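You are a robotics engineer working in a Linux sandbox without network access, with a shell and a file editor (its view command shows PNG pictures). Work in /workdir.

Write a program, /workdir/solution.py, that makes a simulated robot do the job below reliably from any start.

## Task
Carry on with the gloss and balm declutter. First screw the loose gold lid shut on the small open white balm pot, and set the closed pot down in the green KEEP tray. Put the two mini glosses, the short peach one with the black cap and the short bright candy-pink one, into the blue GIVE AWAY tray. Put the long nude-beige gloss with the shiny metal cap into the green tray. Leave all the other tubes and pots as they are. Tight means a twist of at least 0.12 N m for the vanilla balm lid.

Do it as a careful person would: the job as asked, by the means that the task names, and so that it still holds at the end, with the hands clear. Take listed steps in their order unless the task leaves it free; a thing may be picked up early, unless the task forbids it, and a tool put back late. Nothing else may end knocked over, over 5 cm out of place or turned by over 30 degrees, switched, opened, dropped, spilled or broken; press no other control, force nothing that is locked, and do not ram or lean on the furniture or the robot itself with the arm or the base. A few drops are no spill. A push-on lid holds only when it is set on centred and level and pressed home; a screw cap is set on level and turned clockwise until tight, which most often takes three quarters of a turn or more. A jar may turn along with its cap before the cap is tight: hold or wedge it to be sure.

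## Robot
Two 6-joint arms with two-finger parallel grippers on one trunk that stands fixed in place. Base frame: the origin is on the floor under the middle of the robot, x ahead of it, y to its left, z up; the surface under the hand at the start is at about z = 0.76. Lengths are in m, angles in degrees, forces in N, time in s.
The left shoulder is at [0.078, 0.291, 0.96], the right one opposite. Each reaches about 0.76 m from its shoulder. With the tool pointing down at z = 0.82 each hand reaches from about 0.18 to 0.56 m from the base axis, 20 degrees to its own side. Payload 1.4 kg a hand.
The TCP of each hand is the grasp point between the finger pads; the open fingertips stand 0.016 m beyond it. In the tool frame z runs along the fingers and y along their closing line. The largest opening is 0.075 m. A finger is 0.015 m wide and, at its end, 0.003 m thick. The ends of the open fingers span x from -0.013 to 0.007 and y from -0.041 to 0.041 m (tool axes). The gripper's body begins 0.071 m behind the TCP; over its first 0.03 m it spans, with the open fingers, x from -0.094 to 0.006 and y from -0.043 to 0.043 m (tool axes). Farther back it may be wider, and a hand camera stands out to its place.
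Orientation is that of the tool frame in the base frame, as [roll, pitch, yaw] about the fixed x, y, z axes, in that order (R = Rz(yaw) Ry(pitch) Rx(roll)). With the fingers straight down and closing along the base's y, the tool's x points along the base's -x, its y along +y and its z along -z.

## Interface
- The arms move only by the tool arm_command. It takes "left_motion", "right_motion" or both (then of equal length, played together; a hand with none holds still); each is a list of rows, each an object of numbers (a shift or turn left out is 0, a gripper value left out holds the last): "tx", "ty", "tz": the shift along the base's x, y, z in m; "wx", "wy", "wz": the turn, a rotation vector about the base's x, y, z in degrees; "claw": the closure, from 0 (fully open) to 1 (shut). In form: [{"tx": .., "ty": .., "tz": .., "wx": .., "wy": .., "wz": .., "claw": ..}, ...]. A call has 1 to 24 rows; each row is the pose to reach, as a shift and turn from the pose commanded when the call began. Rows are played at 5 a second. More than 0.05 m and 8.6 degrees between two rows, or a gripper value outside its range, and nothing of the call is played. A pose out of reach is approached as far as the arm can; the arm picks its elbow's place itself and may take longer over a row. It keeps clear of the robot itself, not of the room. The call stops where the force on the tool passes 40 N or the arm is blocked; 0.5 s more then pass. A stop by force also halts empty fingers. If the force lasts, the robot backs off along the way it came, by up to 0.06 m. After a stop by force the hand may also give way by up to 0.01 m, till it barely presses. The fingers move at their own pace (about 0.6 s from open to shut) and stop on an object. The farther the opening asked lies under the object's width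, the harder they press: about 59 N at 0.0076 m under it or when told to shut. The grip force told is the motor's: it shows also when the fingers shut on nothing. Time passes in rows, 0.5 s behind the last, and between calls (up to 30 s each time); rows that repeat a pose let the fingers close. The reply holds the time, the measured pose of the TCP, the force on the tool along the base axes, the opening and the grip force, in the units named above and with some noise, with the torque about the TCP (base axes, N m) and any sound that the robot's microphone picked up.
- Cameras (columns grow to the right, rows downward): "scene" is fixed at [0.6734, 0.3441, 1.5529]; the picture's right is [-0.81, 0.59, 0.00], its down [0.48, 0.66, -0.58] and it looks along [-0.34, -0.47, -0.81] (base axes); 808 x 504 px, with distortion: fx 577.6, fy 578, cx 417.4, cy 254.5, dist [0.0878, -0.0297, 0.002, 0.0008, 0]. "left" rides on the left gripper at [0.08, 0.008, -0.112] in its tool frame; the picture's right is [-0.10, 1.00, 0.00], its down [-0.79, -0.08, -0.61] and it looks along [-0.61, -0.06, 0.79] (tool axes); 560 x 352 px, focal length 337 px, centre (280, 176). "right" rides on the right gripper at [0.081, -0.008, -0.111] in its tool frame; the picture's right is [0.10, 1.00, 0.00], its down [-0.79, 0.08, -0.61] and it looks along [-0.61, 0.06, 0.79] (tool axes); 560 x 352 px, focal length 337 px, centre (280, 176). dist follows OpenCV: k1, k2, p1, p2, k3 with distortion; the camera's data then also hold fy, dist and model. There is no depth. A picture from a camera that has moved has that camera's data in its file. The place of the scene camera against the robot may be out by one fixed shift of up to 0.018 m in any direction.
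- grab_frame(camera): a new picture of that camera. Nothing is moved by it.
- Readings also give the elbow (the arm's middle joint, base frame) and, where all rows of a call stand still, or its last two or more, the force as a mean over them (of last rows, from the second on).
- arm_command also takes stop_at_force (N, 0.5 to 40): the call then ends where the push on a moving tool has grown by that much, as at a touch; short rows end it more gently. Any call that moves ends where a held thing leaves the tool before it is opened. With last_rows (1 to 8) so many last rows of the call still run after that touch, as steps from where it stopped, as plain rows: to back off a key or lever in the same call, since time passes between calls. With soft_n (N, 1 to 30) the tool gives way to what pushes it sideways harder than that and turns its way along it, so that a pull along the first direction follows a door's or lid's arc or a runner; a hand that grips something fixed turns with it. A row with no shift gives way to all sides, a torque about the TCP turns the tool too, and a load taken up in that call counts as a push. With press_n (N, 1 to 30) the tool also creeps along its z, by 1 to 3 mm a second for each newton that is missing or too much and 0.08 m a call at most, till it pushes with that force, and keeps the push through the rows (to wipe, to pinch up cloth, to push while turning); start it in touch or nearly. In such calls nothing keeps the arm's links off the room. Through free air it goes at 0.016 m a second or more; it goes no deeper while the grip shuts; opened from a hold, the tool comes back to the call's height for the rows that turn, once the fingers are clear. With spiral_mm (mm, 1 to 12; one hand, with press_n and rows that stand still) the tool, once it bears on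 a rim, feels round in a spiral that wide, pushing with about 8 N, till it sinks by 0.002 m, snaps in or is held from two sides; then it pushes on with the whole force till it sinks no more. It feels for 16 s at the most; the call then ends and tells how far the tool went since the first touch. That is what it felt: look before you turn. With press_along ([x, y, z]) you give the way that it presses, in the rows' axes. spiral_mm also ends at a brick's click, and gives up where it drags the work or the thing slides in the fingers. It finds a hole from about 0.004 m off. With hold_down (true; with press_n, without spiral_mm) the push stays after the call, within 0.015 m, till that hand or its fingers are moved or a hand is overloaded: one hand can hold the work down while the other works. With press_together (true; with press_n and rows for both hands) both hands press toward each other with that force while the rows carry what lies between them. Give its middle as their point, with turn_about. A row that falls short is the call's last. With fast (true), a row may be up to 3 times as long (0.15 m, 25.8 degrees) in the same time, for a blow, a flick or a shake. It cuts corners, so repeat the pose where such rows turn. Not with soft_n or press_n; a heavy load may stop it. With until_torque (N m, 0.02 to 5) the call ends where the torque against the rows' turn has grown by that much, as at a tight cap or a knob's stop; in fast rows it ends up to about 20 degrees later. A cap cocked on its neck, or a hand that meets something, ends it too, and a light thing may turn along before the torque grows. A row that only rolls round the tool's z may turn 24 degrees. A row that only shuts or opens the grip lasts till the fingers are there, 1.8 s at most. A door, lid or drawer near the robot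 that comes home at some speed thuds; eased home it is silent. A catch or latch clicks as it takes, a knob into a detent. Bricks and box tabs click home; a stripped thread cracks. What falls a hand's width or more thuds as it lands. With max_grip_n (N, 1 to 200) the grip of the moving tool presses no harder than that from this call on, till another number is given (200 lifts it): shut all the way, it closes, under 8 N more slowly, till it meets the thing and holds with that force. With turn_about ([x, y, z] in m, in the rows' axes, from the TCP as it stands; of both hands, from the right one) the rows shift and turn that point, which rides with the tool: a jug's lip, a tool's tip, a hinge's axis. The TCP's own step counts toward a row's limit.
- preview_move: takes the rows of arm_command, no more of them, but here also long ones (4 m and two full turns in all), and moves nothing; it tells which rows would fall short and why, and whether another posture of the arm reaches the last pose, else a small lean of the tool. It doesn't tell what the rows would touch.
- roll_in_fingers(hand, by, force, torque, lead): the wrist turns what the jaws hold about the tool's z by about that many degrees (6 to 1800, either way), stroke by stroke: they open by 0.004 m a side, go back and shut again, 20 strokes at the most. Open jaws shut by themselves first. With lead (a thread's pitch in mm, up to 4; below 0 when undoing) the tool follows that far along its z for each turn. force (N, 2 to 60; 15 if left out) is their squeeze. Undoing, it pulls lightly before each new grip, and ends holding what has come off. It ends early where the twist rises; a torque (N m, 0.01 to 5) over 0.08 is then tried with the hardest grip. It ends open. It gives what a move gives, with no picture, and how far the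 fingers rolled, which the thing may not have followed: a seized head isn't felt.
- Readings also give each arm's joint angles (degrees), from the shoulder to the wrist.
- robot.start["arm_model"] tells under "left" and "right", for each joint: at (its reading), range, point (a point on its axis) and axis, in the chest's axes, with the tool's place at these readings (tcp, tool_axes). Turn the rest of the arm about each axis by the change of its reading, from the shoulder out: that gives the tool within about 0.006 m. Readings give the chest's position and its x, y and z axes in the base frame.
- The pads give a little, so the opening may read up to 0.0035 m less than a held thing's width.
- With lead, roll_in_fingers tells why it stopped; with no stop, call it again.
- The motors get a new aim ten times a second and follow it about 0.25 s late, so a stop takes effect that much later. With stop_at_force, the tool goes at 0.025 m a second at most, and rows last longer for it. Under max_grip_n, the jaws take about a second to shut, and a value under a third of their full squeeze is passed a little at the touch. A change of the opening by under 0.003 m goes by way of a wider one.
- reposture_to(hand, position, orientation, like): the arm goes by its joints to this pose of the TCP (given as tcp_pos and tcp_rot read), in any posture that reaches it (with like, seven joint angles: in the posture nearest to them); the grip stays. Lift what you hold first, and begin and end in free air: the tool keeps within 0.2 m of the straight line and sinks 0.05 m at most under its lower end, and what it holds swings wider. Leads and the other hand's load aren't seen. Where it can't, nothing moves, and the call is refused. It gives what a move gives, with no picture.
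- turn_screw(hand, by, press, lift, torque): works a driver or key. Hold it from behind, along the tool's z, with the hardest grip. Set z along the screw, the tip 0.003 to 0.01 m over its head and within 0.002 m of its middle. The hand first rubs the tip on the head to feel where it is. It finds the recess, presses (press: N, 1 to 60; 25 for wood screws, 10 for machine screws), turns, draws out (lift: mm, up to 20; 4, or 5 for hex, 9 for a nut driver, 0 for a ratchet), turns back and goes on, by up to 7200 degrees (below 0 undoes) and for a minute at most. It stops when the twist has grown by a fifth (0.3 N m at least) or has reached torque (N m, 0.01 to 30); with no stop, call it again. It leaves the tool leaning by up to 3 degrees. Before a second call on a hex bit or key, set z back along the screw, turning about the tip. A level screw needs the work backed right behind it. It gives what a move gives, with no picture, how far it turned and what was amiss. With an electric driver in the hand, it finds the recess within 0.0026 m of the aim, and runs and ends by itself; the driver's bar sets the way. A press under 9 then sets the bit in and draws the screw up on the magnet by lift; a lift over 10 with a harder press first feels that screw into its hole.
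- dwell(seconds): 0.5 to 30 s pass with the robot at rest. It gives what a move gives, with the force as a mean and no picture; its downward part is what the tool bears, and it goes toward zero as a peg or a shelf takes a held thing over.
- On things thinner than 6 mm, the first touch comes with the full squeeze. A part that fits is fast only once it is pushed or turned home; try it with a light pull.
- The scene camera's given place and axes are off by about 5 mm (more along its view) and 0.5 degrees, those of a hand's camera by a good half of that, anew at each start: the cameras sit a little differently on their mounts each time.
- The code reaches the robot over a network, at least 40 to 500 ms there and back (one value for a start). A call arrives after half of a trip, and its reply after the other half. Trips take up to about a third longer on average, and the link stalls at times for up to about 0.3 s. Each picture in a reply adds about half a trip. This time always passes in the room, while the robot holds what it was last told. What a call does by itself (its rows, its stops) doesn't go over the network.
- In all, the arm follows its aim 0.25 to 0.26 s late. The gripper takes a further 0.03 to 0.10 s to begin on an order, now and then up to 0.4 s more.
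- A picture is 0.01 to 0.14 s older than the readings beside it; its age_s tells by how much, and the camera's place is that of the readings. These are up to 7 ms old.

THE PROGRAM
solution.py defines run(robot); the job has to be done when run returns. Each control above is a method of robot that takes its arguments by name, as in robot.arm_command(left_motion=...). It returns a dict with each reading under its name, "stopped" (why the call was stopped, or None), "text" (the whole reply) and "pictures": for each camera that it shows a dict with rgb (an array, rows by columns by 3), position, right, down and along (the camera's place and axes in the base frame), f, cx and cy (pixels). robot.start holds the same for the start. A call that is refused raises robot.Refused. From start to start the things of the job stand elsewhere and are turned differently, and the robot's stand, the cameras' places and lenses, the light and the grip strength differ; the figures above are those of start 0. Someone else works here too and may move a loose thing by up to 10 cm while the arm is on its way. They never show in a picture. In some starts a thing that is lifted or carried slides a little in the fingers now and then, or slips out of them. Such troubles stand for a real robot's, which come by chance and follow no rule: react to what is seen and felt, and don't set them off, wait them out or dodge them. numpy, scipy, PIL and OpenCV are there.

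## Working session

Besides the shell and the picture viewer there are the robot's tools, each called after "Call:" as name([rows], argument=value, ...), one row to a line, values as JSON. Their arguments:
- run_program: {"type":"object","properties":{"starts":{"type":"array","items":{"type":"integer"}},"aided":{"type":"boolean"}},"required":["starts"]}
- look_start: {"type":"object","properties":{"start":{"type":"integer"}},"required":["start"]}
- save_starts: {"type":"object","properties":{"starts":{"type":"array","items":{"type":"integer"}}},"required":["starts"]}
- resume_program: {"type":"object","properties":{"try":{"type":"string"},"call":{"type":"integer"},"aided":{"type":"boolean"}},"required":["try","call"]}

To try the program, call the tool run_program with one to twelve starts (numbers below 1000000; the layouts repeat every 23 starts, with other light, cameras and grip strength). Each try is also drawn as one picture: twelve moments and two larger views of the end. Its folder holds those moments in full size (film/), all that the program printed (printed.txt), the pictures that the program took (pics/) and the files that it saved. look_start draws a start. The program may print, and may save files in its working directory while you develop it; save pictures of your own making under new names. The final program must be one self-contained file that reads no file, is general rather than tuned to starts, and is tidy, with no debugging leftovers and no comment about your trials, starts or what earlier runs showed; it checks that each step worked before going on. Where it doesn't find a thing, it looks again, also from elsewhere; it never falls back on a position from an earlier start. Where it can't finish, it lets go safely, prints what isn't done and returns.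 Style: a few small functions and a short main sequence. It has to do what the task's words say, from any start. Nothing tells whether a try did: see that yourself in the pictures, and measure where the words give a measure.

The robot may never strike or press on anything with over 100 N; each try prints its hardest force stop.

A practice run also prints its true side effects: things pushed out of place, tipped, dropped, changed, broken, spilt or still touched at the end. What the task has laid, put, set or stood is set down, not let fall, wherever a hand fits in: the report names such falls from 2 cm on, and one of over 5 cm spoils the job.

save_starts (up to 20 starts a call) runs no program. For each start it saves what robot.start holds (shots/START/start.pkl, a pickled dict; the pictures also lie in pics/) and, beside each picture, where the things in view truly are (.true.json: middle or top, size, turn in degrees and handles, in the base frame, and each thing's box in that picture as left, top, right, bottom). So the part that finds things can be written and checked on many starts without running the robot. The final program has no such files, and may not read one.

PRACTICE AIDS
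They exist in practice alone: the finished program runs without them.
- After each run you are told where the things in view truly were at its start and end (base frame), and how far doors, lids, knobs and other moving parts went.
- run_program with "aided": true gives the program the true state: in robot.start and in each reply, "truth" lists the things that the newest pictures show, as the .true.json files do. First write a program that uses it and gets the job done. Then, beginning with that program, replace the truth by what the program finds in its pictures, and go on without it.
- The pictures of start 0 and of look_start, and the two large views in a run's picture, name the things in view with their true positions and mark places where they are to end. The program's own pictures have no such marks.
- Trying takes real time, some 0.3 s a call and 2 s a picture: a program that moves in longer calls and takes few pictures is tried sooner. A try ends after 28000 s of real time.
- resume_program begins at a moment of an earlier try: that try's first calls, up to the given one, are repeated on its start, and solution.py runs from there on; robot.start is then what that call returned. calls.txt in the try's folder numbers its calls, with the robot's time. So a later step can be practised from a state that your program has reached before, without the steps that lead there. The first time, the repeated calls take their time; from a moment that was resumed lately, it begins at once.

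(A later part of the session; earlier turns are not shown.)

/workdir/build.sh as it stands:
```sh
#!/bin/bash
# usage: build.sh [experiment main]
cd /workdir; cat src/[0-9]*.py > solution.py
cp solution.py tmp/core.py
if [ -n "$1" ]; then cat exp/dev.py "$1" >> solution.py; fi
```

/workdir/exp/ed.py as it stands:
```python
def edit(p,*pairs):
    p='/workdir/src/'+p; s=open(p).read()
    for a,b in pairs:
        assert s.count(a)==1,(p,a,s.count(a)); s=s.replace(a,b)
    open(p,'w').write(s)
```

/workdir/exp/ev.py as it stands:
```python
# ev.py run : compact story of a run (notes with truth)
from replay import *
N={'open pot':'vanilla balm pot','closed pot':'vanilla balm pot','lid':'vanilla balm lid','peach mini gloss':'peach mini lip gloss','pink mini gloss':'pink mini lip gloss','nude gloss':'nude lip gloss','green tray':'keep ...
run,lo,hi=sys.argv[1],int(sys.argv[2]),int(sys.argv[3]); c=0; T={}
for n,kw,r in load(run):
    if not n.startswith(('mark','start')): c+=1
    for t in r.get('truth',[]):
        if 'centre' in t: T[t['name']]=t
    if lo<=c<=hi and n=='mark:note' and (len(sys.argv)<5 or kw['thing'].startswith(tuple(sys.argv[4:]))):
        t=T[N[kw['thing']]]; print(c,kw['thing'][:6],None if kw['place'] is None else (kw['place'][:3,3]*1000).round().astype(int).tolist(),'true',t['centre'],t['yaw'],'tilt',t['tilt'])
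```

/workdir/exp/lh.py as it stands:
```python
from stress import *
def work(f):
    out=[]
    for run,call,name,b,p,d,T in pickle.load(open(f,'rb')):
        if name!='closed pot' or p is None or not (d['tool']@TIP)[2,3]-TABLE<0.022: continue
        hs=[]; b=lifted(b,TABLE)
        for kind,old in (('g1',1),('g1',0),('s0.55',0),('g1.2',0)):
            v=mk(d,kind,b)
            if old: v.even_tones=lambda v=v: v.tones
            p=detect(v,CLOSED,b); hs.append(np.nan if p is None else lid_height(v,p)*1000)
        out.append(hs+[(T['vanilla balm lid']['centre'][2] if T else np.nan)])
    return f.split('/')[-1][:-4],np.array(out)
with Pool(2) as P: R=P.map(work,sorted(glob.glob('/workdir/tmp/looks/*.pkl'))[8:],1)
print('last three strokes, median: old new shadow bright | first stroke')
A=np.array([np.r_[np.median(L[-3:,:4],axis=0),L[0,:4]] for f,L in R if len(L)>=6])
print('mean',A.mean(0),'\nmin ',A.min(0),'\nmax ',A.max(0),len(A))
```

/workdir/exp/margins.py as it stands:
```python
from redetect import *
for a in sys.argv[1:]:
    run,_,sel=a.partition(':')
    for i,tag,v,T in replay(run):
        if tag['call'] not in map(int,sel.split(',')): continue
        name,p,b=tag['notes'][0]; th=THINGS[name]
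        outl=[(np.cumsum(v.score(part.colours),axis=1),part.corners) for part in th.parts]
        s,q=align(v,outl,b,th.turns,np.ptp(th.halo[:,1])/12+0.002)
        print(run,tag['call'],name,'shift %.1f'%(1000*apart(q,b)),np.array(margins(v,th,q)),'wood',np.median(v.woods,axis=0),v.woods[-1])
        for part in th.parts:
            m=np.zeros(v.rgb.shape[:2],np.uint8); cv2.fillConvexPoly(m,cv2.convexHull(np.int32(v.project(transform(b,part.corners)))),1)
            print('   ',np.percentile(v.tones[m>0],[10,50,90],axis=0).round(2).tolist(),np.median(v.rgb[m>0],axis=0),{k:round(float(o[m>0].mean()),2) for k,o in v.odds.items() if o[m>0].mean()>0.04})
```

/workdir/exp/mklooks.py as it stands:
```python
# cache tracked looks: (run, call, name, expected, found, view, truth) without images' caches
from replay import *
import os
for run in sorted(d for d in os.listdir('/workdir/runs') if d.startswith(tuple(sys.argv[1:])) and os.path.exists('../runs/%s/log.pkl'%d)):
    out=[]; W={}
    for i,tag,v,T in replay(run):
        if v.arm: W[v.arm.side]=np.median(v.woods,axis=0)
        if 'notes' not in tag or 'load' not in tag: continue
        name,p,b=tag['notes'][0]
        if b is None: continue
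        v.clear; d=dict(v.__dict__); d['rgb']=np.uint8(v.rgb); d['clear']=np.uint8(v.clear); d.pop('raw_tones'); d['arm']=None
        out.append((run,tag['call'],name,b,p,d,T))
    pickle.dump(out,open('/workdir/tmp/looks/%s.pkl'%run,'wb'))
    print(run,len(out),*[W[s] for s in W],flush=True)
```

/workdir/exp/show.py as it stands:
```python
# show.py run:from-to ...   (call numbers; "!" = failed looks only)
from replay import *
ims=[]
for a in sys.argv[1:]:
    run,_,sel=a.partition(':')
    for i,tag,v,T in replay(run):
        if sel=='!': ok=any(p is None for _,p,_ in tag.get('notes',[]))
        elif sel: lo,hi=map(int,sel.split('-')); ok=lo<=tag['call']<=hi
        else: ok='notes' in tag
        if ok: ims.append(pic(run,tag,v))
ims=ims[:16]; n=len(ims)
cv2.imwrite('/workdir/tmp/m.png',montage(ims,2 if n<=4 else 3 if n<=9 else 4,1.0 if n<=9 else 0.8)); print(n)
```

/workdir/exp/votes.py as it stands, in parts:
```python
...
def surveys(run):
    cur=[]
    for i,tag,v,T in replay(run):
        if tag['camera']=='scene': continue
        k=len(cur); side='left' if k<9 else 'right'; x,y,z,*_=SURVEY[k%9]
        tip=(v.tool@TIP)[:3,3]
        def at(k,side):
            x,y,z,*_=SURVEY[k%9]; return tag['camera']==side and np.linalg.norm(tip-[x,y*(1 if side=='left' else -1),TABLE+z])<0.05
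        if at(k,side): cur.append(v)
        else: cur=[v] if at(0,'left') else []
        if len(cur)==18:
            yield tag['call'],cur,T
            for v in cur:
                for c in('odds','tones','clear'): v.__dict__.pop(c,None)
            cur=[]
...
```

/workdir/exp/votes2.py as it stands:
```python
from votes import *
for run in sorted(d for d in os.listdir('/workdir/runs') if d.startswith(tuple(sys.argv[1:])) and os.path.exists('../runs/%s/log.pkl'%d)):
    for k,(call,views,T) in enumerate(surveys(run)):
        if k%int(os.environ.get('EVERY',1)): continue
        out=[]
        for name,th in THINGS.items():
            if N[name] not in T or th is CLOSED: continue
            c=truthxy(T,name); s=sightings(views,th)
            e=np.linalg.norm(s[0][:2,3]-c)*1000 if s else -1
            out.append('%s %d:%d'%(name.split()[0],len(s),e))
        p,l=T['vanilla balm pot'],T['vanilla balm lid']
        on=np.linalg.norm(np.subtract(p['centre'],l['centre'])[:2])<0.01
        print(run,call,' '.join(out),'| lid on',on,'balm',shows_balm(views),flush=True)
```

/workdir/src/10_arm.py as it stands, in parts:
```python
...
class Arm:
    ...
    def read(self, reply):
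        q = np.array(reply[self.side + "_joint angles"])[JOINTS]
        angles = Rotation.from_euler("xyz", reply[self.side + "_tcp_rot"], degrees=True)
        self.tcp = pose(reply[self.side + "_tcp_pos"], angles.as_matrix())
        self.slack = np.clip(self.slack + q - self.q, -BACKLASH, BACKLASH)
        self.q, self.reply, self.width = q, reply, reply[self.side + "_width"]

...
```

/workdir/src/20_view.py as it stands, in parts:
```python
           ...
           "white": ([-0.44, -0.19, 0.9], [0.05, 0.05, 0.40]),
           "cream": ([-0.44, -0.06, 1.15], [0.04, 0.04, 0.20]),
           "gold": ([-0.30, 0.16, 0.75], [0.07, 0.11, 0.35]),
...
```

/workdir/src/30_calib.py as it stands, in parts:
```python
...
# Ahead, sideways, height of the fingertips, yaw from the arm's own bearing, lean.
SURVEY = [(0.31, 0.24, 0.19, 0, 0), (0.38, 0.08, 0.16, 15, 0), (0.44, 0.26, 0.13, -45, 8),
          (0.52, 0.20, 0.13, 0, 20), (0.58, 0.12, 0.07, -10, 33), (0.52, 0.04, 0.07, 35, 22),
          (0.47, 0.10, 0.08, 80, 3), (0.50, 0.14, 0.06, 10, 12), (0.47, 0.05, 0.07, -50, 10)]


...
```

Call:
run_program(starts=[106,107,108,109,110,111,112,113], aided=true)

```text
start 106: the program ran to its end; ended at 825 s after 463 calls; force stops 0; side effects: none; picture: runs/044_start106/film.png
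truly, at the start (base frame, m): vanilla balm pot middle [0.489, 0.12, 0.768], turned 172.0 degrees; keep tray top [0.364, -0.238, 0.764], turned 67.0 degrees; peach mini lip gloss middle [0.59, 0.163, 0.767], turned -39.0 degrees; give away tray middle [0.413, 0.271, 0.774], turned 119.0 degrees; pink mini lip gloss middle [0.601, 0.153, 0.766], turned -39.0 degrees; nude lip gloss middle [0.529, -0.165, 0.767], turned -174.0 degrees; keep tray middle [0.364, -0.238, 0.774], turned 67.0 degrees; vanilla balm lid middle [0.52, -0.04, 0.764], turned -90.0 degrees; nude lip gloss wand middle [0.531, -0.184, 0.767], turned -174.0 degrees; clear lip gloss middle [0.604, -0.152, 0.767], turned 176.0 degrees; clear lip gloss wand middle [0.603, -0.171, 0.767], turned 176.0 degrees; coral lip gloss wand middle [0.619, -0.164, 0.767], turned -4.0 degrees; coral lip gloss middle [0.617, -0.182, 0.767], turned -4.0 degrees; slim cherry lipstick middle [0.62, -0.046, 0.766], turned -22.0 degrees; peach mini lip gloss wand middle [0.6, 0.175, 0.767], turned -39.0 degrees; dusty rose lip gloss middle [0.619, 0.153, 0.767], turned -40.0 degrees
truly, at the end (base frame, m): vanilla balm pot middle [0.364, -0.198, 0.772], turned 141.0 degrees; keep tray top [0.364, -0.238, 0.764], turned 67.0 degrees; peach mini lip gloss middle [0.438, 0.256, 0.771], turned 27.0 degrees; give away tray middle [0.413, 0.271, 0.774], turned 119.0 degrees; pink mini lip gloss middle [0.392, 0.266, 0.77], turned 30.0 degrees; nude lip gloss middle [0.385, -0.234, 0.771], turned 157.0 degrees; keep tray middle [0.364, -0.238, 0.774], turned 67.0 degrees; nude lip gloss wand middle [0.377, -0.251, 0.771], turned 157.0 degrees; pink mini lip gloss wand middle [0.386, 0.276, 0.77], turned 30.0 degrees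; vanilla balm lid middle [0.364, -0.198, 0.779], turned -44.0 degrees; peach mini lip gloss wand middle [0.431, 0.271, 0.771], turned 27.0 degrees; glass of water middle [0.5, -0.55, 0.806], turned -90.0 degrees; makeup brush middle [0.56, -0.44, 0.776], turned -10.0 degrees; swatch tile middle [0.58, 0.455, 0.763], turned -87.0 degrees; clear lip gloss wand middle [0.603, -0.171, 0.767], turned 176.0 degrees
Trying again: the open pot is not to be seen
[66 open l 0] [70 !] [140 open l 0] [170 lid r 16] w37.8 w37.4 r185 r293 r40 r147 T0.26 r185 T0.36 r185 T0.28 [298 closed r 0] [345 peach l 28] [382 pink l 28] [418 nude r 0] r185

start 107: the program ran to its end; ended at 848 s after 373 calls; force stops 0; side effects: none; picture: runs/044_start107/film.png
truly, at the start (base frame, m): vanilla balm pot middle [0.462, -0.005, 0.768], turned 102.0 degrees; keep tray top [0.361, -0.159, 0.764], turned -139.0 degrees; peach mini lip gloss middle [0.59, 0.113, 0.767], turned -39.0 degrees; give away tray middle [0.457, 0.135, 0.774], turned -89.0 degrees; pink mini lip gloss middle [0.601, 0.103, 0.766], turned -39.0 degrees; nude lip gloss middle [0.529, -0.215, 0.767], turned -174.0 degrees; keep tray middle [0.361, -0.159, 0.774], turned -139.0 degrees; vanilla balm lid middle [0.52, -0.09, 0.764], turned -90.0 degrees; nude lip gloss wand middle [0.531, -0.234, 0.767], turned -174.0 degrees; clear lip gloss middle [0.604, -0.202, 0.767], turned 176.0 degrees; clear lip gloss wand middle [0.603, -0.221, 0.767], turned 176.0 degrees; coral lip gloss wand middle [0.619, -0.214, 0.767], turned -4.0 degrees; slim cherry lipstick middle [0.62, -0.096, 0.766], turned -22.0 degrees; coral lip gloss middle [0.617, -0.232, 0.767], turned -4.0 degrees; peach mini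 lip gloss wand middle [0.6, 0.125, 0.767], turned -39.0 degrees; slim cherry lipstick cap middle [0.638, -0.051, 0.766], turned -22.0 degrees
truly, at the end (base frame, m): vanilla balm pot middle [0.369, -0.127, 0.772], turned 162.0 degrees; keep tray top [0.361, -0.159, 0.764], turned -139.0 degrees; peach mini lip gloss middle [0.493, 0.207, 0.771], turned -1.0 degrees; give away tray middle [0.481, 0.232, 0.774], turned -90.0 degrees; pink mini lip gloss middle [0.459, 0.235, 0.77], turned 2.0 degrees; nude lip gloss middle [0.382, -0.167, 0.771], turned 131.0 degrees; keep tray middle [0.361, -0.159, 0.774], turned -139.0 degrees; nude lip gloss wand middle [0.368, -0.179, 0.771], turned 131.0 degrees; pink mini lip gloss wand middle [0.459, 0.248, 0.77], turned 2.0 degrees; vanilla balm lid middle [0.369, -0.127, 0.779], turned -21.0 degrees; peach mini lip gloss wand middle [0.493, 0.223, 0.771], turned -1.0 degrees; glass of water middle [0.5, -0.6, 0.806], turned -90.0 degrees; swatch tile middle [0.58, 0.405, 0.763], turned -87.0 degrees; makeup brush middle [0.56, -0.49, 0.776], turned -10.0 degrees; clear lip gloss wand middle [0.603, -0.221, 0.767], turned 176.0 degrees; coral lip gloss middle [0.617, -0.232, 0.767], turned -4.0 degrees
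[62 open r 12] [85 lid r 0] w37.7 w37.2 r182 r290 r38 r145 T0.24 r183 T0.34 r182 T0.29 [216 closed r 8] [254 peach l 28] [290 pink l 32] [331 nude r 0] r183

start 108: the program ran to its end; ended at 709 s after 384 calls; force stops 0; side effects: none; picture: runs/044_start108/film.png
truly, at the start (base frame, m): vanilla balm pot middle [0.567, 0.13, 0.768], turned 69.0 degrees; keep tray top [0.317, -0.056, 0.764], turned 119.0 degrees; peach mini lip gloss middle [0.59, 0.213, 0.767], turned -39.0 degrees; give away tray middle [0.386, 0.332, 0.774], turned 48.0 degrees; pink mini lip gloss middle [0.601, 0.203, 0.766], turned -39.0 degrees; nude lip gloss middle [0.529, -0.115, 0.767], turned -174.0 degrees; keep tray middle [0.317, -0.056, 0.774], turned 119.0 degrees; nude lip gloss wand middle [0.531, -0.134, 0.767], turned -174.0 degrees; vanilla balm lid middle [0.52, 0.01, 0.764], turned -90.0 degrees; clear lip gloss wand middle [0.603, -0.121, 0.767], turned 176.0 degrees; clear lip gloss middle [0.604, -0.102, 0.767], turned 176.0 degrees; peach mini lip gloss wand middle [0.6, 0.225, 0.767], turned -39.0 degrees; coral lip gloss middle [0.617, -0.132, 0.767], turned -4.0 degrees; coral lip gloss wand middle [0.619, -0.114, 0.767], turned -4.0 degrees; pink mini lip gloss wand middle [0.609, 0.213, 0.766], turned -39.0 degrees; dusty rose lip gloss middle [0.619, 0.203, 0.767], turned -40.0 degrees
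truly, at the end (base frame, m): vanilla balm pot middle [0.281, -0.033, 0.772], turned 98.0 degrees; keep tray top [0.317, -0.056, 0.764], turned 119.0 degrees; peach mini lip gloss middle [0.37, 0.342, 0.771], turned -43.0 degrees; give away tray middle [0.386, 0.332, 0.774], turned 48.0 degrees; pink mini lip gloss middle [0.387, 0.298, 0.77], turned -48.0 degrees; nude lip gloss middle [0.342, -0.065, 0.771], turned 28.0 degrees; keep tray middle [0.317, -0.056, 0.774], turned 119.0 degrees; peach mini lip gloss wand middle [0.381, 0.354, 0.771], turned -44.0 degrees; pink mini lip gloss wand middle [0.396, 0.307, 0.77], turned -48.0 degrees; glass of water middle [0.5, -0.5, 0.806], turned -90.0 degrees; makeup brush middle [0.56, -0.39, 0.776], turned -10.0 degrees; vanilla balm lid middle [0.281, -0.033, 0.779], turned -46.0 degrees; swatch tile middle [0.58, 0.505, 0.763], turned -87.0 degrees; nude lip gloss wand middle [0.333, -0.049, 0.771], turned 28.0 degrees
[64 open l 20] [93 lid l 20] w37.6 w37.8 r144 r251 r359 r106 T0.22 r144 T0.33 r144 T0.35 [221 closed l 0] [264 peach l 24] [298 pink l 28] [343 nude r 0] r144

start 109: the program ran to its end; ended at 725 s after 379 calls; force stops 0; side effects: none; picture: runs/044_start109/film.png
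truly, at the start (base frame, m): vanilla balm pot middle [0.392, 0.066, 0.768], turned 105.0 degrees; keep tray top [0.281, -0.144, 0.764], turned 166.0 degrees; peach mini lip gloss middle [0.54, 0.163, 0.767], turned -39.0 degrees; give away tray middle [0.405, 0.216, 0.774], turned 21.0 degrees; pink mini lip gloss middle [0.551, 0.153, 0.766], turned -39.0 degrees; nude lip gloss middle [0.479, -0.165, 0.767], turned -174.0 degrees; keep tray middle [0.281, -0.144, 0.774], turned 166.0 degrees; vanilla balm lid middle [0.47, -0.04, 0.764], turned -90.0 degrees; nude lip gloss wand middle [0.481, -0.184, 0.767], turned -174.0 degrees; clear lip gloss middle [0.554, -0.152, 0.767], turned 176.0 degrees; clear lip gloss wand middle [0.553, -0.171, 0.767], turned 176.0 degrees; coral lip gloss wand middle [0.569, -0.164, 0.767], turned -4.0 degrees; coral lip gloss middle [0.567, -0.182, 0.767], turned -4.0 degrees; slim cherry lipstick middle [0.57, -0.046, 0.766], turned -22.0 degrees; peach mini lip gloss wand middle [0.55, 0.175, 0.767], turned -39.0 degrees; pink mini lip gloss wand middle [0.559, 0.163, 0.766], turned -39.0 degrees
truly, at the end (base frame, m): vanilla balm pot middle [0.315, -0.135, 0.772], turned 158.0 degrees; keep tray top [0.28, -0.141, 0.764], turned 166.0 degrees; peach mini lip gloss middle [0.386, 0.192, 0.771], turned -70.0 degrees; give away tray middle [0.405, 0.216, 0.774], turned 21.0 degrees; pink mini lip gloss middle [0.403, 0.231, 0.77], turned -70.0 degrees; nude lip gloss middle [0.291, -0.167, 0.771], turned 76.0 degrees; keep tray middle [0.28, -0.141, 0.774], turned 166.0 degrees; glass of water middle [0.45, -0.55, 0.806], turned -90.0 degrees; nude lip gloss wand middle [0.273, -0.162, 0.771], turned 76.0 degrees;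 pink mini lip gloss wand middle [0.414, 0.235, 0.77], turned -70.0 degrees; peach mini lip gloss wand middle [0.401, 0.198, 0.771], turned -70.0 degrees; vanilla balm lid middle [0.315, -0.135, 0.779], turned -110.0 degrees; makeup brush middle [0.51, -0.44, 0.776], turned -10.0 degrees; swatch tile middle [0.53, 0.455, 0.763], turned -87.0 degrees; clear lip gloss wand middle [0.553, -0.171, 0.767], turned 176.0 degrees; coral lip gloss middle [0.567, -0.182, 0.767], turned -4.0 degrees
[65 open r 8] [91 lid r 0] w37.4 w37.6 r269 r15 r123 r231 T0.24 r269 T0.22 r268 T0.31 [221 closed r 0] [256 peach l 16] [296 pink l 16] [335 nude r 0] r268

start 110: the program ran to its end; ended at 688 s after 386 calls; force stops 1, the hardest at 40 N; side effects: none; picture: runs/044_start110/film.png
truly, at the start (base frame, m): vanilla balm pot middle [0.526, 0.171, 0.768], turned -41.0 degrees; keep tray top [0.318, -0.018, 0.764], turned -171.0 degrees; peach mini lip gloss middle [0.59, 0.163, 0.767], turned -39.0 degrees; give away tray middle [0.402, 0.21, 0.774], turned 110.0 degrees; pink mini lip gloss middle [0.601, 0.153, 0.766], turned -39.0 degrees; nude lip gloss middle [0.529, -0.165, 0.767], turned -174.0 degrees; keep tray middle [0.318, -0.018, 0.774], turned -171.0 degrees; vanilla balm lid middle [0.52, -0.04, 0.764], turned -90.0 degrees; nude lip gloss wand middle [0.531, -0.184, 0.767], turned -174.0 degrees; clear lip gloss middle [0.604, -0.152, 0.767], turned 176.0 degrees; clear lip gloss wand middle [0.603, -0.171, 0.767], turned 176.0 degrees; peach mini lip gloss wand middle [0.6, 0.175, 0.767], turned -39.0 degrees; coral lip gloss wand middle [0.619, -0.164, 0.767], turned -4.0 degrees; coral lip gloss middle [0.617, -0.182, 0.767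], turned -4.0 degrees; slim cherry lipstick middle [0.62, -0.046, 0.766], turned -22.0 degrees; pink mini lip gloss wand middle [0.609, 0.163, 0.766], turned -39.0 degrees
truly, at the end (base frame, m): vanilla balm pot middle [0.349, 0.008, 0.772], turned 2.0 degrees; keep tray top [0.316, -0.015, 0.764], turned -170.0 degrees; peach mini lip gloss middle [0.424, 0.191, 0.771], turned 18.0 degrees; give away tray middle [0.402, 0.21, 0.774], turned 110.0 degrees; pink mini lip gloss middle [0.384, 0.207, 0.77], turned 21.0 degrees; nude lip gloss middle [0.293, -0.045, 0.771], turned -80.0 degrees; keep tray middle [0.316, -0.015, 0.774], turned -170.0 degrees; pink mini lip gloss wand middle [0.38, 0.219, 0.77], turned 21.0 degrees; peach mini lip gloss wand middle [0.419, 0.206, 0.771], turned 18.0 degrees; swatch tile middle [0.58, 0.455, 0.763], turned -87.0 degrees; makeup brush middle [0.56, -0.44, 0.776], turned -10.0 degrees; nude lip gloss wand middle [0.312, -0.042, 0.771], turned -80.0 degrees; vanilla balm lid middle [0.349, 0.008, 0.779], turned -5.0 degrees
[67 open l 16] [90 lid r 20] w37.4 w37.3 r6 r114 r221 r329 T0.22 r7 T0.39 r7 T0.35 [224 closed r 0] [261 peach l 20] [304 pink l 24] [342 nude r 0] r7

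start 111: the program ran to its end; ended at 857 s after 387 calls; force stops 0; side effects: none; picture: runs/044_start111/film.png
truly, at the start (base frame, m): vanilla balm pot middle [0.464, 0.043, 0.768], turned -170.0 degrees; keep tray top [0.357, -0.171, 0.764], turned -44.0 degrees; peach mini lip gloss middle [0.59, 0.163, 0.767], turned -39.0 degrees; give away tray middle [0.432, 0.25, 0.774], turned 91.0 degrees; pink mini lip gloss middle [0.601, 0.153, 0.766], turned -39.0 degrees; nude lip gloss middle [0.529, -0.165, 0.767], turned -174.0 degrees; keep tray middle [0.357, -0.171, 0.774], turned -44.0 degrees; vanilla balm lid middle [0.52, -0.04, 0.764], turned -90.0 degrees; nude lip gloss wand middle [0.531, -0.184, 0.767], turned -174.0 degrees; clear lip gloss middle [0.604, -0.152, 0.767], turned 176.0 degrees; clear lip gloss wand middle [0.603, -0.171, 0.767], turned 176.0 degrees; peach mini lip gloss wand middle [0.6, 0.175, 0.767], turned -39.0 degrees; coral lip gloss wand middle [0.619, -0.164, 0.767], turned -4.0 degrees; dusty rose lip gloss middle [0.619, 0.153, 0.767], turned -40.0 degrees; coral lip gloss middle [0.617, -0.182, 0.767], turned -4.0 degrees; pink mini lip gloss wand middle [0.609, 0.163, 0.766], turned -39.0 degrees
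truly, at the end (base frame, m): vanilla balm pot middle [0.392, -0.185, 0.772], turned -136.0 degrees; keep tray top [0.357, -0.171, 0.764], turned -44.0 degrees; peach mini lip gloss middle [0.449, 0.225, 0.771], turned 3.0 degrees; give away tray middle [0.432, 0.25, 0.774], turned 91.0 degrees; pink mini lip gloss middle [0.406, 0.253, 0.77], turned 2.0 degrees; nude lip gloss middle [0.324, -0.175, 0.771], turned -135.0 degrees; keep tray middle [0.357, -0.171, 0.774], turned -44.0 degrees; pink mini lip gloss wand middle [0.406, 0.266, 0.77], turned 2.0 degrees; nude lip gloss wand middle [0.337, -0.188, 0.771], turned -135.0 degrees; peach mini lip gloss wand middle [0.448, 0.241, 0.771], turned 3.0 degrees; vanilla balm lid middle [0.392, -0.185, 0.779], turned -46.0 degrees; glass of water middle [0.5, -0.55, 0.806], turned -90.0 degrees; swatch tile middle [0.58, 0.455, 0.763], turned -87.0 degrees; makeup brush middle [0.56, -0.44, 0.776], turned -10.0 degrees
[66 open r 20] [89 lid r 20] w37.5 w37.6 r271 r19 r126 r234 T0.25 r271 T0.37 r270 T0.28 [222 closed r 8] [264 peach l 24] [301 pink l 28] [342 nude r 0] r270

start 112: the program ran to its end; ended at 687 s after 360 calls; force stops 0; side effects: none; picture: runs/044_start112/film.png
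truly, at the start (base frame, m): vanilla balm pot middle [0.49, 0.046, 0.768], turned 35.0 degrees; keep tray top [0.366, -0.158, 0.764], turned -81.0 degrees; peach mini lip gloss middle [0.59, 0.163, 0.767], turned -39.0 degrees; give away tray middle [0.312, 0.115, 0.774], turned -59.0 degrees; pink mini lip gloss middle [0.601, 0.153, 0.766], turned -39.0 degrees; nude lip gloss middle [0.529, -0.165, 0.767], turned -174.0 degrees; keep tray middle [0.366, -0.158, 0.774], turned -81.0 degrees; nude lip gloss wand middle [0.531, -0.184, 0.767], turned -174.0 degrees; vanilla balm lid middle [0.52, -0.04, 0.764], turned -90.0 degrees; clear lip gloss wand middle [0.603, -0.171, 0.767], turned 176.0 degrees; clear lip gloss middle [0.604, -0.152, 0.767], turned 176.0 degrees; peach mini lip gloss wand middle [0.6, 0.175, 0.767], turned -39.0 degrees; dusty rose lip gloss middle [0.619, 0.153, 0.767], turned -40.0 degrees; pink mini lip gloss wand middle [0.609, 0.163, 0.766], turned -39.0 degrees; coral lip gloss middle [0.617, -0.182, 0.767], turned -4.0 degrees; coral lip gloss wand middle [0.619, -0.164, 0.767], turned -4.0 degrees
truly, at the end (base frame, m): vanilla balm pot middle [0.34, -0.127, 0.772], turned 98.0 degrees; keep tray top [0.366, -0.158, 0.764], turned -81.0 degrees; peach mini lip gloss middle [0.336, 0.098, 0.771], turned 32.0 degrees; give away tray middle [0.312, 0.115, 0.774], turned -59.0 degrees; pink mini lip gloss middle [0.294, 0.107, 0.77], turned 31.0 degrees; nude lip gloss middle [0.388, -0.179, 0.771], turned 9.0 degrees; keep tray middle [0.366, -0.158, 0.774], turned -81.0 degrees; pink mini lip gloss wand middle [0.288, 0.118, 0.77], turned 31.0 degrees; peach mini lip gloss wand middle [0.328, 0.111, 0.771], turned 32.0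 degrees; vanilla balm lid middle [0.34, -0.127, 0.779], turned -22.0 degrees; nude lip gloss wand middle [0.385, -0.16, 0.771], turned 9.0 degrees; makeup brush middle [0.56, -0.44, 0.776], turned -10.0 degrees; swatch tile middle [0.58, 0.455, 0.763], turned -87.0 degrees
[63 open r 24] [92 lid r 16] w37.4 w37.3 r119 r227 r335 r82 T0.23 r120 T0.33 r119 T0.29 [209 closed r 0] [244 peach l 24] [276 pink l 28] [313 nude r 0] r120

start 113: the program ran to its end; ended at 737 s after 390 calls; force stops 0; side effects: none; picture: runs/044_start113/film.png
truly, at the start (base frame, m): vanilla balm pot middle [0.554, 0.031, 0.768], turned 93.0 degrees; keep tray top [0.383, -0.099, 0.764], turned 64.0 degrees; peach mini lip gloss middle [0.59, 0.163, 0.767], turned -39.0 degrees; give away tray middle [0.385, 0.164, 0.774], turned -144.0 degrees; pink mini lip gloss middle [0.601, 0.153, 0.766], turned -39.0 degrees; nude lip gloss middle [0.529, -0.165, 0.767], turned -174.0 degrees; keep tray middle [0.383, -0.099, 0.774], turned 64.0 degrees; vanilla balm lid middle [0.52, -0.04, 0.764], turned -90.0 degrees; nude lip gloss wand middle [0.531, -0.184, 0.767], turned -174.0 degrees; peach mini lip gloss wand middle [0.6, 0.175, 0.767], turned -39.0 degrees; dusty rose lip gloss middle [0.619, 0.153, 0.767], turned -40.0 degrees; pink mini lip gloss wand middle [0.609, 0.163, 0.766], turned -39.0 degrees; plum lip gloss middle [0.627, 0.139, 0.767], turned -40.0 degrees; pearl lip oil middle [0.636, 0.108, 0.769], turned -40.0 degrees; slim lilac lip gloss middle [0.641, 0.136, 0.765], turned -41.0 degrees; dusty rose lip gloss wand middle [0.63, 0.166, 0.767], turned -40.0 degrees
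truly, at the end (base frame, m): vanilla balm pot middle [0.38, -0.061, 0.772], turned 164.0 degrees; keep tray top [0.383, -0.099, 0.764], turned 64.0 degrees; peach mini lip gloss middle [0.402, 0.191, 0.771], turned -58.0 degrees; give away tray middle [0.413, 0.222, 0.774], turned -145.0 degrees; pink mini lip gloss middle [0.406, 0.236, 0.77], turned 125.0 degrees; nude lip gloss middle [0.407, -0.096, 0.771], turned 154.0 degrees; keep tray middle [0.383, -0.099, 0.774], turned 64.0 degrees; pink mini lip gloss wand middle [0.416, 0.243, 0.77], turned 125.0 degrees; peach mini lip gloss wand middle [0.415, 0.2, 0.771], turned -58.0 degrees; glass of water middle [0.5, -0.55, 0.806], turned -90.0 degrees; nude lip gloss wand middle [0.399, -0.113, 0.771], turned 154.0 degrees; makeup brush middle [0.56, -0.44, 0.776], turned -10.0 degrees; swatch tile middle [0.58, 0.455, 0.763], turned -87.0 degrees; vanilla balm lid middle [0.38, -0.061, 0.779], turned -3.0 degrees
[65 open r 32] [97 lid r 16] w37.8 w37.3 r167 r274 r22 r129 T0.27 r167 T0.29 r167 T0.30 [225 closed r 0] [267 peach l 28] [306 pink l 28] [343 nude r 0] r167
```

```bash
cd /workdir/exp && python3 show.py 044_start106:66-70 && python3 margins.py 044_start106:66,70; python3 ev.py 044_start106 60 72; cat moved.py | head -20
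```

```text
2
044_start106 66 open pot shift 1.4 [0.95 1.   0.94 1.   0.02] wood [0.51 0.25 4.26] [0.52 0.27 4.09]
    [[-0.49, -0.22, 0.53], [-0.46, -0.09, 1.13], [-0.43, -0.06, 1.21]] [243. 229. 193.] {'white': 0.42, 'cream': 0.51}
    [[-0.49, -0.08, 1.18], [-0.47, -0.07, 1.21], [-0.45, -0.06, 1.23]] [255. 245. 204.] {'cream': 0.94}
044_start106 70 open pot shift 0.9 [0.69 1.   0.45 1.   0.01] wood [0.51 0.25 4.26] [0.52 0.27 4.09]
    [[-0.46, -0.22, -0.0], [-0.42, -0.05, 0.61], [-0.39, -0.03, 0.73]] [144. 132. 107.] {'white': 0.41, 'cream': 0.27, 'gold': 0.21}
    [[-0.42, -0.04, 0.61], [-0.41, -0.03, 0.64], [-0.41, -0.02, 0.71]] [151. 137. 110.] {'white': 0.07, 'cream': 0.46, 'gold': 0.41}
66 open p [490, 123, 760] true [0.489, 0.12, 0.768] 172.0 tilt 0
70 open p None true [0.489, 0.12, 0.768] 172.0 tilt 0
# when did things other than the carried ones move
from replay import *
SKIP=('vanilla','peach','pink mini','nude')
for run in sys.argv[1:]:
    log=load(run); last={}; c=0; o=[]; th=''
    for n,kw,r in log:
        if not n.startswith(('mark','start')): c+=1
        if n=='mark:pick': th=kw['thing'].split()[0]
        for t in r.get('truth',[]):
            if 'centre' in t and not t['name'].startswith(SKIP) and 'wand' not in t['name']:
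                k=t['name']
                if k in last:
                    d=np.linalg.norm(np.subtract(t['centre'],last[k][1]['centre'])); dy=abs((t['yaw']-last[k][1]['yaw']+180)%360-180)
                    if d>0.0015 or dy>1.5: o.append('%s %d-%d(%s) %.0fmm %.0fdeg'%(k.replace(' lip gloss',''),last[k][0],c,th,d*1000,dy)); last[k]=(c,t)
                    else: last[k]=(c,last[k][1])
                else: last[k]=(c,t)
    print(run,'; '.join(o))
```

View /workdir/tmp/m.png

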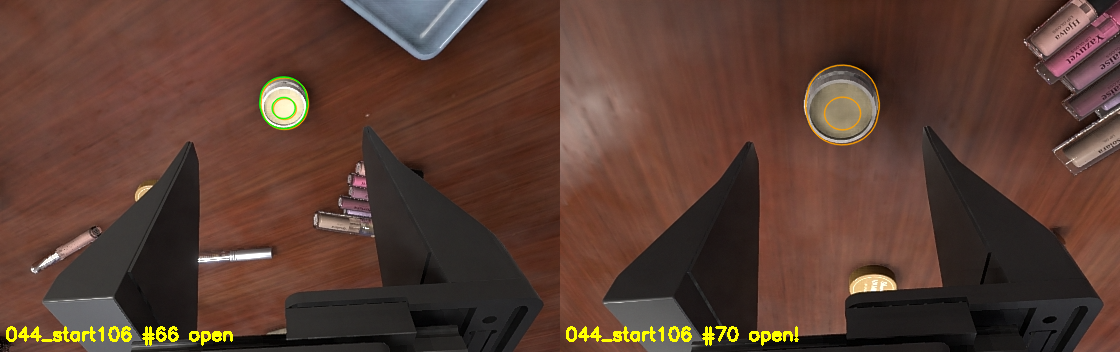

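```bash
cd /workdir/exp && python3 moved.py 044_start{106,107,108,109,110,111,112,113}; python3 mklooks.py 044 >/dev/null; python3 - <<'EOF'
from ed import edit
edit('20_view.py',('"cream": ([-0.44, -0.06, 1.15], [0.04, 0.04, 0.20])','"cream": ([-0.44, -0.06, 1.05], [0.04, 0.04, 0.30])'))
EOF
cd .. && ./build.sh && cd exp && python3 margins.py 044_start106:70 042_start104:71 | grep -v '^  '; OMP_NUM_THREADS=1 python3 lh.py; OMP_NUM_THREADS=1 python3 stress.py 3 g1 g1.15 s0.5 | grep -E '==|lid|open|closed|nude|peach'
```

```text
044_start106 dusty rose 396-397(pink) 2mm 0deg
044_start107 give away tray 16-17() 100mm 1deg; dusty rose 300-301(pink) 2mm 1deg; dusty rose 304-305(pink) 2mm 1deg; dusty rose 306-307(pink) 3mm 0deg
044_start108 dusty rose 308-309(pink) 1mm 2deg; plum 311-312(pink) 1mm 2deg
044_start109 keep tray 244-245(closed) 3mm 0deg; dusty rose 313-314(pink) 1mm 2deg
044_start110 keep tray 249-250(closed) 4mm 1deg
044_start111 dusty rose 311-312(pink) 2mm 0deg; dusty rose 315-316(pink) 4mm 1deg; dusty rose 317-318(pink) 6mm 3deg; plum 317-318(pink) 1mm 4deg; slim lilac 317-318(pink) 1mm 3deg
044_start112 dusty rose 290-291(pink) 1mm 2deg; dusty rose 293-294(pink) 4mm 0deg
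044_start113 give away tray 23-24() 64mm 1deg; dusty rose 280-281(peach) 1mm 2deg
044_start106 70 open pot shift 0.9 [0.84 1.   0.81 1.   0.01] wood [0.51 0.25 4.26] [0.52 0.27 4.09]
042_start104 71 open pot shift 1.8 [0.81 1.   0.86 1.   0.01] wood [0.52 0.23 3.98] [0.53 0.25 3.89]
last three strokes, median: old new shadow bright | first stroke
mean [ 9.31  9.54  9.52  9.52 11.84 12.07 12.07 12.06] 
min  [ 8.54  8.74  8.69  8.67 11.12 11.24 11.23 11.19] 
max  [ 9.92 10.11 10.09 10.1  12.62 12.74 12.77 12.75] 37
== g1 newly found: [('_start63', 66), ('start101', 63), ('start101', 137), ('start101', 208), ('start104', 71), ('start106', 70)]
  lid     n 45 fail  0 off4mm  0 p90 0.1 p3 [0.81 0.89] spill 0.05
  open    n 98 fail  0 off4mm  0 p90 0.1 p3 [0.9  0.81] spill 0.05
  closed  n 93 fail  0 off4mm  0 p90 0.6 p3 [0.61 0.76] spill 0.07
  peach   n 39 fail  0 off4mm  0 p90 1.0 p3 [0.85 0.57] spill 0.14
  nude    n 39 fail  0 off4mm  0 p90 0.1 p3 [0.73 0.69] spill 0.21
== g1.15 newly found: [('start101', 137), ('start101', 208), ('start104', 71), ('start106', 70)]
  lid     n 45 fail  0 off4mm  0 p90 0.1 p3 [0.79 0.89] spill 0.05
  open    n 98 fail  2 off4mm  0 p90 0.1 p3 [0.9 0.6] spill 0.05
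  closed  n 93 fail  0 off4mm  0 p90 0.6 p3 [0.61 0.76] spill 0.07
  peach   n 39 fail  0 off4mm  0 p90 1.1 p3 [0.62 0.56] spill 0.14
  nude    n 39 fail  0 off4mm  0 p90 0.1 p3 [0.69 0.69] spill 0.21
== s0.5 newly found: [('start104', 71), ('start106', 70)]
  lid     n 45 fail  0 off4mm  0 p90 0.3 p3 [0.78 0.85] spill 0.03
  open    n 98 fail  0 off4mm  0 p90 0.1 p3 [0.83 0.54] spill 0.05
  closed  n 93 fail  0 off4mm  0 p90 0.8 p3 [0.57 0.75] spill 0.05
  peach   n 39 fail  0 off4mm  0 p90 1.2 p3 [0.82 0.63] spill 0.13
  nude    n 39 fail  0 off4mm  0 p90 0.3 p3 [0.68 0.71] spill 0.14
```

```bash
cd /workdir/exp && (EVERY=100 timeout 500 python3 votes2.py 038 039 040 > ../tmp/v1.txt & EVERY=3 timeout 500 python3 votes2.py 041_start72 041_start75 043 > ../tmp/v2.txt; wait); cat ../tmp/v1.txt ../tmp/v2.txt | awk '{print $1,$2,$4,$6,$(NF-2),$NF}' | paste - - -
```

```text
038_start15 58 8:7 5:5 False True	038_start19 58 13:7 3:6 False True	038_start20 59 13:9 10:9 False True
038_start22 59 6:17 7:17 False True	038_start23 56 10:5 15:4 False True	038_start26 59 10:7 6:7 False True
039_start15 56 8:7 5:5 False True	039_start19 58 13:6 5:5 False True	039_start27 58 7:9 5:20 False True
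039_start29 57 14:6 7:11 False True	039_start31 57 13:8 8:9 False True	039_start33 58 4:11 7:11 False True
040_start48 58 11:15 15:13 False True	040_start53 59 12:7 7:10 False True	040_start55 58 7:3 6:2 False True
040_start57 57 8:7 10:16 False True	040_start62 59 14:11 10:6 False True	040_start63 58 4:6 7:8 False True
040_start64 59 7:6 6:24 False True	040_start67 57 13:9 10:6 False True	041_start72 58 9:7 6:7 False True
041_start72 389 0:-1 2:6 False True	041_start72 784 1:7 0:-1 True False	041_start72 1130 1:7 1:419 True False
041_start75 58 14:6 7:11 False True	041_start75 328 12:6 6:11 False True	041_start75 826 4:15 1:284 True False
043_start77 59 13:8 7:10 False True	043_start77 336 6:10 2:11 False True	043_start77 819 4:12 1:8 True False
043_start78 59 7:3 8:1 False True	043_start78 338 7:2 5:3 False True	043_start78 725 1:421 1:282 True False
043_start78 920 0:-1 1:284 True False	043_start78 1139 1:425 1:282 True False	043_start80 57 8:7 8:14 False True
043_start80 508 2:15 2:271 True True	043_start80 893 3:13 1:262 True False	
```

```bash
cd /workdir/exp && python3 - <<'EOF'
from ed import edit
edit('30_calib.py',('''SURVEY = [(0.31, 0.24, 0.19, 0, 0), (0.38, 0.08, 0.16, 15, 0), (0.44, 0.26, 0.13, -45, 8),
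          (0.52, 0.20, 0.13, 0, 20), (0.58, 0.12, 0.07, -10, 33), (0.52, 0.04, 0.07, 35, 22),
          (0.47, 0.10, 0.08, 80, 3), (0.50, 0.14, 0.06, 10, 12), (0.47, 0.05, 0.07, -50, 10)]
''','''SURVEY = [(0.29, 0.15, 0.17, 25, 0), (0.31, 0.24, 0.19, 0, 0), (0.38, 0.08, 0.16, 15, 0), (0.44, 0.26, 0.13, -45, 8),
          (0.52, 0.20, 0.13, 0, 20), (0.58, 0.12, 0.07, -10, 33), (0.52, 0.04, 0.07, 35, 22),
          (0.47, 0.10, 0.08, 80, 3), (0.50, 0.14, 0.06, 10, 12), (0.47, 0.05, 0.07, -50, 10)]
'''))
s=open('votes.py').read()
s=s.replace('k<9','k<len(SURVEY)').replace('k%9','k%len(SURVEY)').replace('len(cur)==18','len(cur)==2*len(SURVEY)')
open('votes.py','w').write(s)
EOF
cd .. && ./build.sh exp/fault.py
```

```text
(no output)
```

Call:
run_program(starts=[114,115], aided=true)

```text
start 114: the program ran to its end; ended at 2411 s after 1345 calls; force stops 0; side effects: none; picture: runs/045_start114/film.png
truly, at the start (base frame, m): vanilla balm pot middle [0.395, -0.008, 0.768], turned 69.0 degrees; keep tray top [0.335, -0.191, 0.764], turned 28.0 degrees; peach mini lip gloss middle [0.54, 0.113, 0.767], turned -39.0 degrees; give away tray middle [0.377, 0.207, 0.774], turned -78.0 degrees; pink mini lip gloss middle [0.551, 0.103, 0.766], turned -39.0 degrees; nude lip gloss middle [0.479, -0.215, 0.767], turned -174.0 degrees; keep tray middle [0.335, -0.191, 0.774], turned 28.0 degrees; vanilla balm lid middle [0.47, -0.09, 0.764], turned -90.0 degrees; nude lip gloss wand middle [0.481, -0.234, 0.767], turned -174.0 degrees; clear lip gloss middle [0.554, -0.202, 0.767], turned 176.0 degrees; slim cherry lipstick middle [0.57, -0.096, 0.766], turned -22.0 degrees; clear lip gloss wand middle [0.553, -0.221, 0.767], turned 176.0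 degrees; coral lip gloss wand middle [0.569, -0.214, 0.767], turned -4.0 degrees; coral lip gloss middle [0.567, -0.232, 0.767], turned -4.0 degrees; slim cherry lipstick cap middle [0.588, -0.051, 0.766], turned -22.0 degrees; peach mini lip gloss wand middle [0.55, 0.125, 0.767], turned -39.0 degrees
truly, at the end (base frame, m): vanilla balm pot middle [0.353, -0.155, 0.772], turned -155.0 degrees; keep tray top [0.332, -0.186, 0.764], turned 30.0 degrees; peach mini lip gloss middle [0.342, 0.162, 0.771], turned 3.0 degrees; give away tray middle [0.377, 0.207, 0.774], turned -78.0 degrees; pink mini lip gloss middle [0.397, 0.189, 0.77], turned 11.0 degrees; nude lip gloss middle [0.393, -0.197, 0.795], turned 139.0 degrees; keep tray middle [0.332, -0.186, 0.774], turned 30.0 degrees; nude lip gloss wand middle [0.38, -0.212, 0.795], turned 139.0 degrees; peach mini lip gloss wand middle [0.341, 0.178, 0.771], turned 3.0 degrees; pink mini lip gloss wand middle [0.395, 0.201, 0.77], turned 11.0 degrees; vanilla balm lid middle [0.378, -0.186, 0.768], turned 138.0 degrees; glass of water middle [0.45, -0.6, 0.806], turned -90.0 degrees; swatch tile middle [0.53, 0.405, 0.763], turned -87.0 degrees; makeup brush middle [0.51, -0.49, 0.776], turned -10.0 degrees; clear lip gloss wand middle [0.553, -0.221, 0.767], turned 176.0 degrees; coral lip gloss middle [0.567, -0.232, 0.767], turned -4.0 degrees
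Trying again: slip
Trying again: slip
Trying again: the lid is not to be seen
Trying again: the lid is not to be seen
Trying again: the open pot is not to be seen
Trying again: slip
Trying again: the lid is not to be seen
Trying again: the lid does not sit on the pot
Not done: the lid is not tight on the balm pot.
Trying again: slip
Trying again: slip
Trying again: slip
Trying again: the fingers do not get round the nude gloss
Trying again: the fingers do not get round the nude gloss
[71 open r 0] <drop 7/12> [93 !] [165 open r 0] [191 lid r 0] <drop 10/10> [215 !] [290 open r 0] [325 !] [398 open l 0] [432 !] [508 !] [582 closed r 0] <drop 1/15> [609 !] [683 open r 0] [711 !] [784 lid r 0] w36.6 w37.2 [837 !] [913 closed r 0] [953 peach l 20] <drop 9/14> [972 !] [1048 pink l 20] <drop 7/15> [1076 !] [1149 pink l 4] [1190 nude r 0] <drop 12/19> [1213 !] [1287 nude r 0] [1302 !] [1313 nude r 0] [1321 !] r67

start 115: the program ran to its end; ended at 1683 s after 848 calls; force stops 0; side effects: none; picture: runs/045_start115/film.png
truly, at the start (base frame, m): vanilla balm pot middle [0.528, -0.017, 0.768], turned -124.0 degrees; keep tray top [0.367, -0.107, 0.764], turned -92.0 degrees; peach mini lip gloss middle [0.59, 0.113, 0.767], turned -39.0 degrees; give away tray middle [0.447, 0.139, 0.774], turned -150.0 degrees; pink mini lip gloss middle [0.601, 0.103, 0.766], turned -39.0 degrees; nude lip gloss middle [0.529, -0.215, 0.767], turned -174.0 degrees; keep tray middle [0.367, -0.107, 0.774], turned -92.0 degrees; nude lip gloss wand middle [0.531, -0.234, 0.767], turned -174.0 degrees; vanilla balm lid middle [0.52, -0.09, 0.764], turned -90.0 degrees; clear lip gloss middle [0.604, -0.202, 0.767], turned 176.0 degrees; clear lip gloss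 wand middle [0.603, -0.221, 0.767], turned 176.0 degrees; coral lip gloss middle [0.617, -0.232, 0.767], turned -4.0 degrees; coral lip gloss wand middle [0.619, -0.214, 0.767], turned -4.0 degrees; slim cherry lipstick middle [0.62, -0.096, 0.766], turned -22.0 degrees; orchid shimmer lip gloss middle [0.675, -0.221, 0.771], turned -14.0 degrees; slim cherry lipstick cap middle [0.638, -0.051, 0.766], turned -22.0 degrees
truly, at the end (base frame, m): vanilla balm pot middle [0.362, -0.141, 0.772], turned -44.0 degrees; keep tray top [0.367, -0.107, 0.764], turned -92.0 degrees; peach mini lip gloss middle [0.445, 0.151, 0.771], turned -59.0 degrees; give away tray middle [0.447, 0.139, 0.774], turned -150.0 degrees; pink mini lip gloss middle [0.484, 0.108, 0.77], turned -54.0 degrees; nude lip gloss middle [0.406, -0.132, 0.78], turned -164.0 degrees; keep tray middle [0.367, -0.107, 0.774], turned -92.0 degrees; nude lip gloss wand middle [0.407, -0.15, 0.785], turned -164.0 degrees; vanilla balm lid middle [0.362, -0.141, 0.779], turned -61.0 degrees; glass of water middle [0.5, -0.6, 0.806], turned -90.0 degrees; peach mini lip gloss wand middle [0.458, 0.159, 0.771], turned -59.0 degrees; swatch tile middle [0.58, 0.405, 0.763], turned -87.0 degrees; makeup brush middle [0.56, -0.49, 0.776], turned -10.0 degrees; clear lip gloss wand middle [0.603, -0.221, 0.767], turned 176.0 degrees; pink mini lip gloss wand middle [0.493, 0.115, 0.77], turned -54.0 degrees; coral lip gloss middle [0.617, -0.232, 0.767], turned -4.0 degrees
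Trying again: slip
Trying again: slip
Trying again: the open pot is not to be seen
Trying again: slip
Trying again: slip
Trying again: slip
Trying again: slip
[70 open r 20] <drop 2/20> [89 !] [166 open r 16] [192 lid r 0] <drop 9/18> [213 !] [284 !] [358 open r 0] [391 lid r 0] w37.4 w37.3 r18 r125 r232 r340 T0.26 r17 T0.30 r17 T0.33 [512 closed r 0] <drop 7/12> [532 !] [610 peach l 32] <drop 9/11> [631 !] [706 pink l 32] <drop 7/11> [726 !] [805 nude r 0] <drop 7/12> [825 !] r17
```

```bash
cd /workdir/exp && python3 ev.py 045_start114 190 915 lid open closed | cut -c1-110; python3 show.py '045_start114:!' 045_start114:286-290 045_start114:578-582 '045_start115:!' 045_start115:826-836
```

```text
191 lid [485, -99, 760] true [0.47, -0.09, 0.764] -90.0 tilt 0
195 lid [484, -100, 760] true [0.47, -0.09, 0.764] -90.0 tilt 0
198 lid [484, -100, 760] true [0.47, -0.09, 0.764] -90.0 tilt 0
283 lid [335, -36, 760] true [0.328, -0.036, 0.775] -101.0 tilt 37
290 open p [338, -66, 760] true [0.324, -0.054, 0.768] 61.0 tilt 0
294 open p [337, -66, 760] true [0.324, -0.054, 0.768] 61.0 tilt 0
297 open p [337, -65, 760] true [0.324, -0.054, 0.768] 61.0 tilt 0
321 open p [340, 60, 760] true [0.324, 0.065, 0.768] 30.0 tilt 0
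325 lid None true [0.341, 0.069, 0.775] -176.0 tilt 37
391 lid [352, 65, 760] true [0.341, 0.069, 0.775] -176.0 tilt 37
398 open p [325, 69, 760] true [0.324, 0.065, 0.768] 30.0 tilt 0
402 open p [325, 70, 760] true [0.324, 0.065, 0.768] 30.0 tilt 0
405 open p [326, 71, 760] true [0.324, 0.065, 0.768] 30.0 tilt 0
429 open p [340, -60, 760] true [0.33, -0.068, 0.768] -56.0 tilt 0
432 lid None true [0.33, -0.085, 0.775] 76.0 tilt 38
498 lid [342, -78, 760] true [0.33, -0.085, 0.775] 76.0 tilt 38
505 open p [599, 60, 760] true [0.33, -0.068, 0.768] -56.0 tilt 0
508 open p None true [0.33, -0.068, 0.768] -56.0 tilt 0
576 closed [344, -86, 760] true [0.33, -0.068, 0.768] -56.0 tilt 0
582 closed [345, -89, 760] true [0.33, -0.068, 0.768] -56.0 tilt 0
586 closed [345, -90, 760] true [0.33, -0.068, 0.768] -56.0 tilt 0
589 closed [345, -90, 760] true [0.33, -0.068, 0.768] -56.0 tilt 0
680 open p [324, -65, 760] true [0.316, -0.07, 0.768] -147.0 tilt 0
683 open p [331, -77, 760] true [0.316, -0.07, 0.768] -147.0 tilt 0
687 open p [331, -77, 760] true [0.316, -0.07, 0.768] -147.0 tilt 0
690 open p [331, -76, 760] true [0.316, -0.07, 0.768] -147.0 tilt 0
708 open p [340, -60, 760] true [0.325, -0.053, 0.768] -147.0 tilt 0
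711 lid None true [0.257, -0.1, 0.764] 152.0 tilt 180
781 lid [271, -108, 760] true [0.257, -0.1, 0.764] 152.0 tilt 180
784 lid [271, -107, 760] true [0.257, -0.1, 0.764] 152.0 tilt 180
788 lid [271, -107, 760] true [0.257, -0.1, 0.764] 152.0 tilt 180
792 lid [271, -107, 760] true [0.257, -0.1, 0.764] 152.0 tilt 180
807 open p [339, -61, 760] true [0.325, -0.053, 0.768] -147.0 tilt 0
818 closed [339, -61, 760] true [0.325, -0.053, 0.768] -147.0 tilt 0
823 closed [341, -57, 760] true [0.325, -0.053, 0.768] -147.0 tilt 0
913 closed [345, -54, 760] true [0.326, -0.047, 0.768] -139.0 tilt 0
11
```

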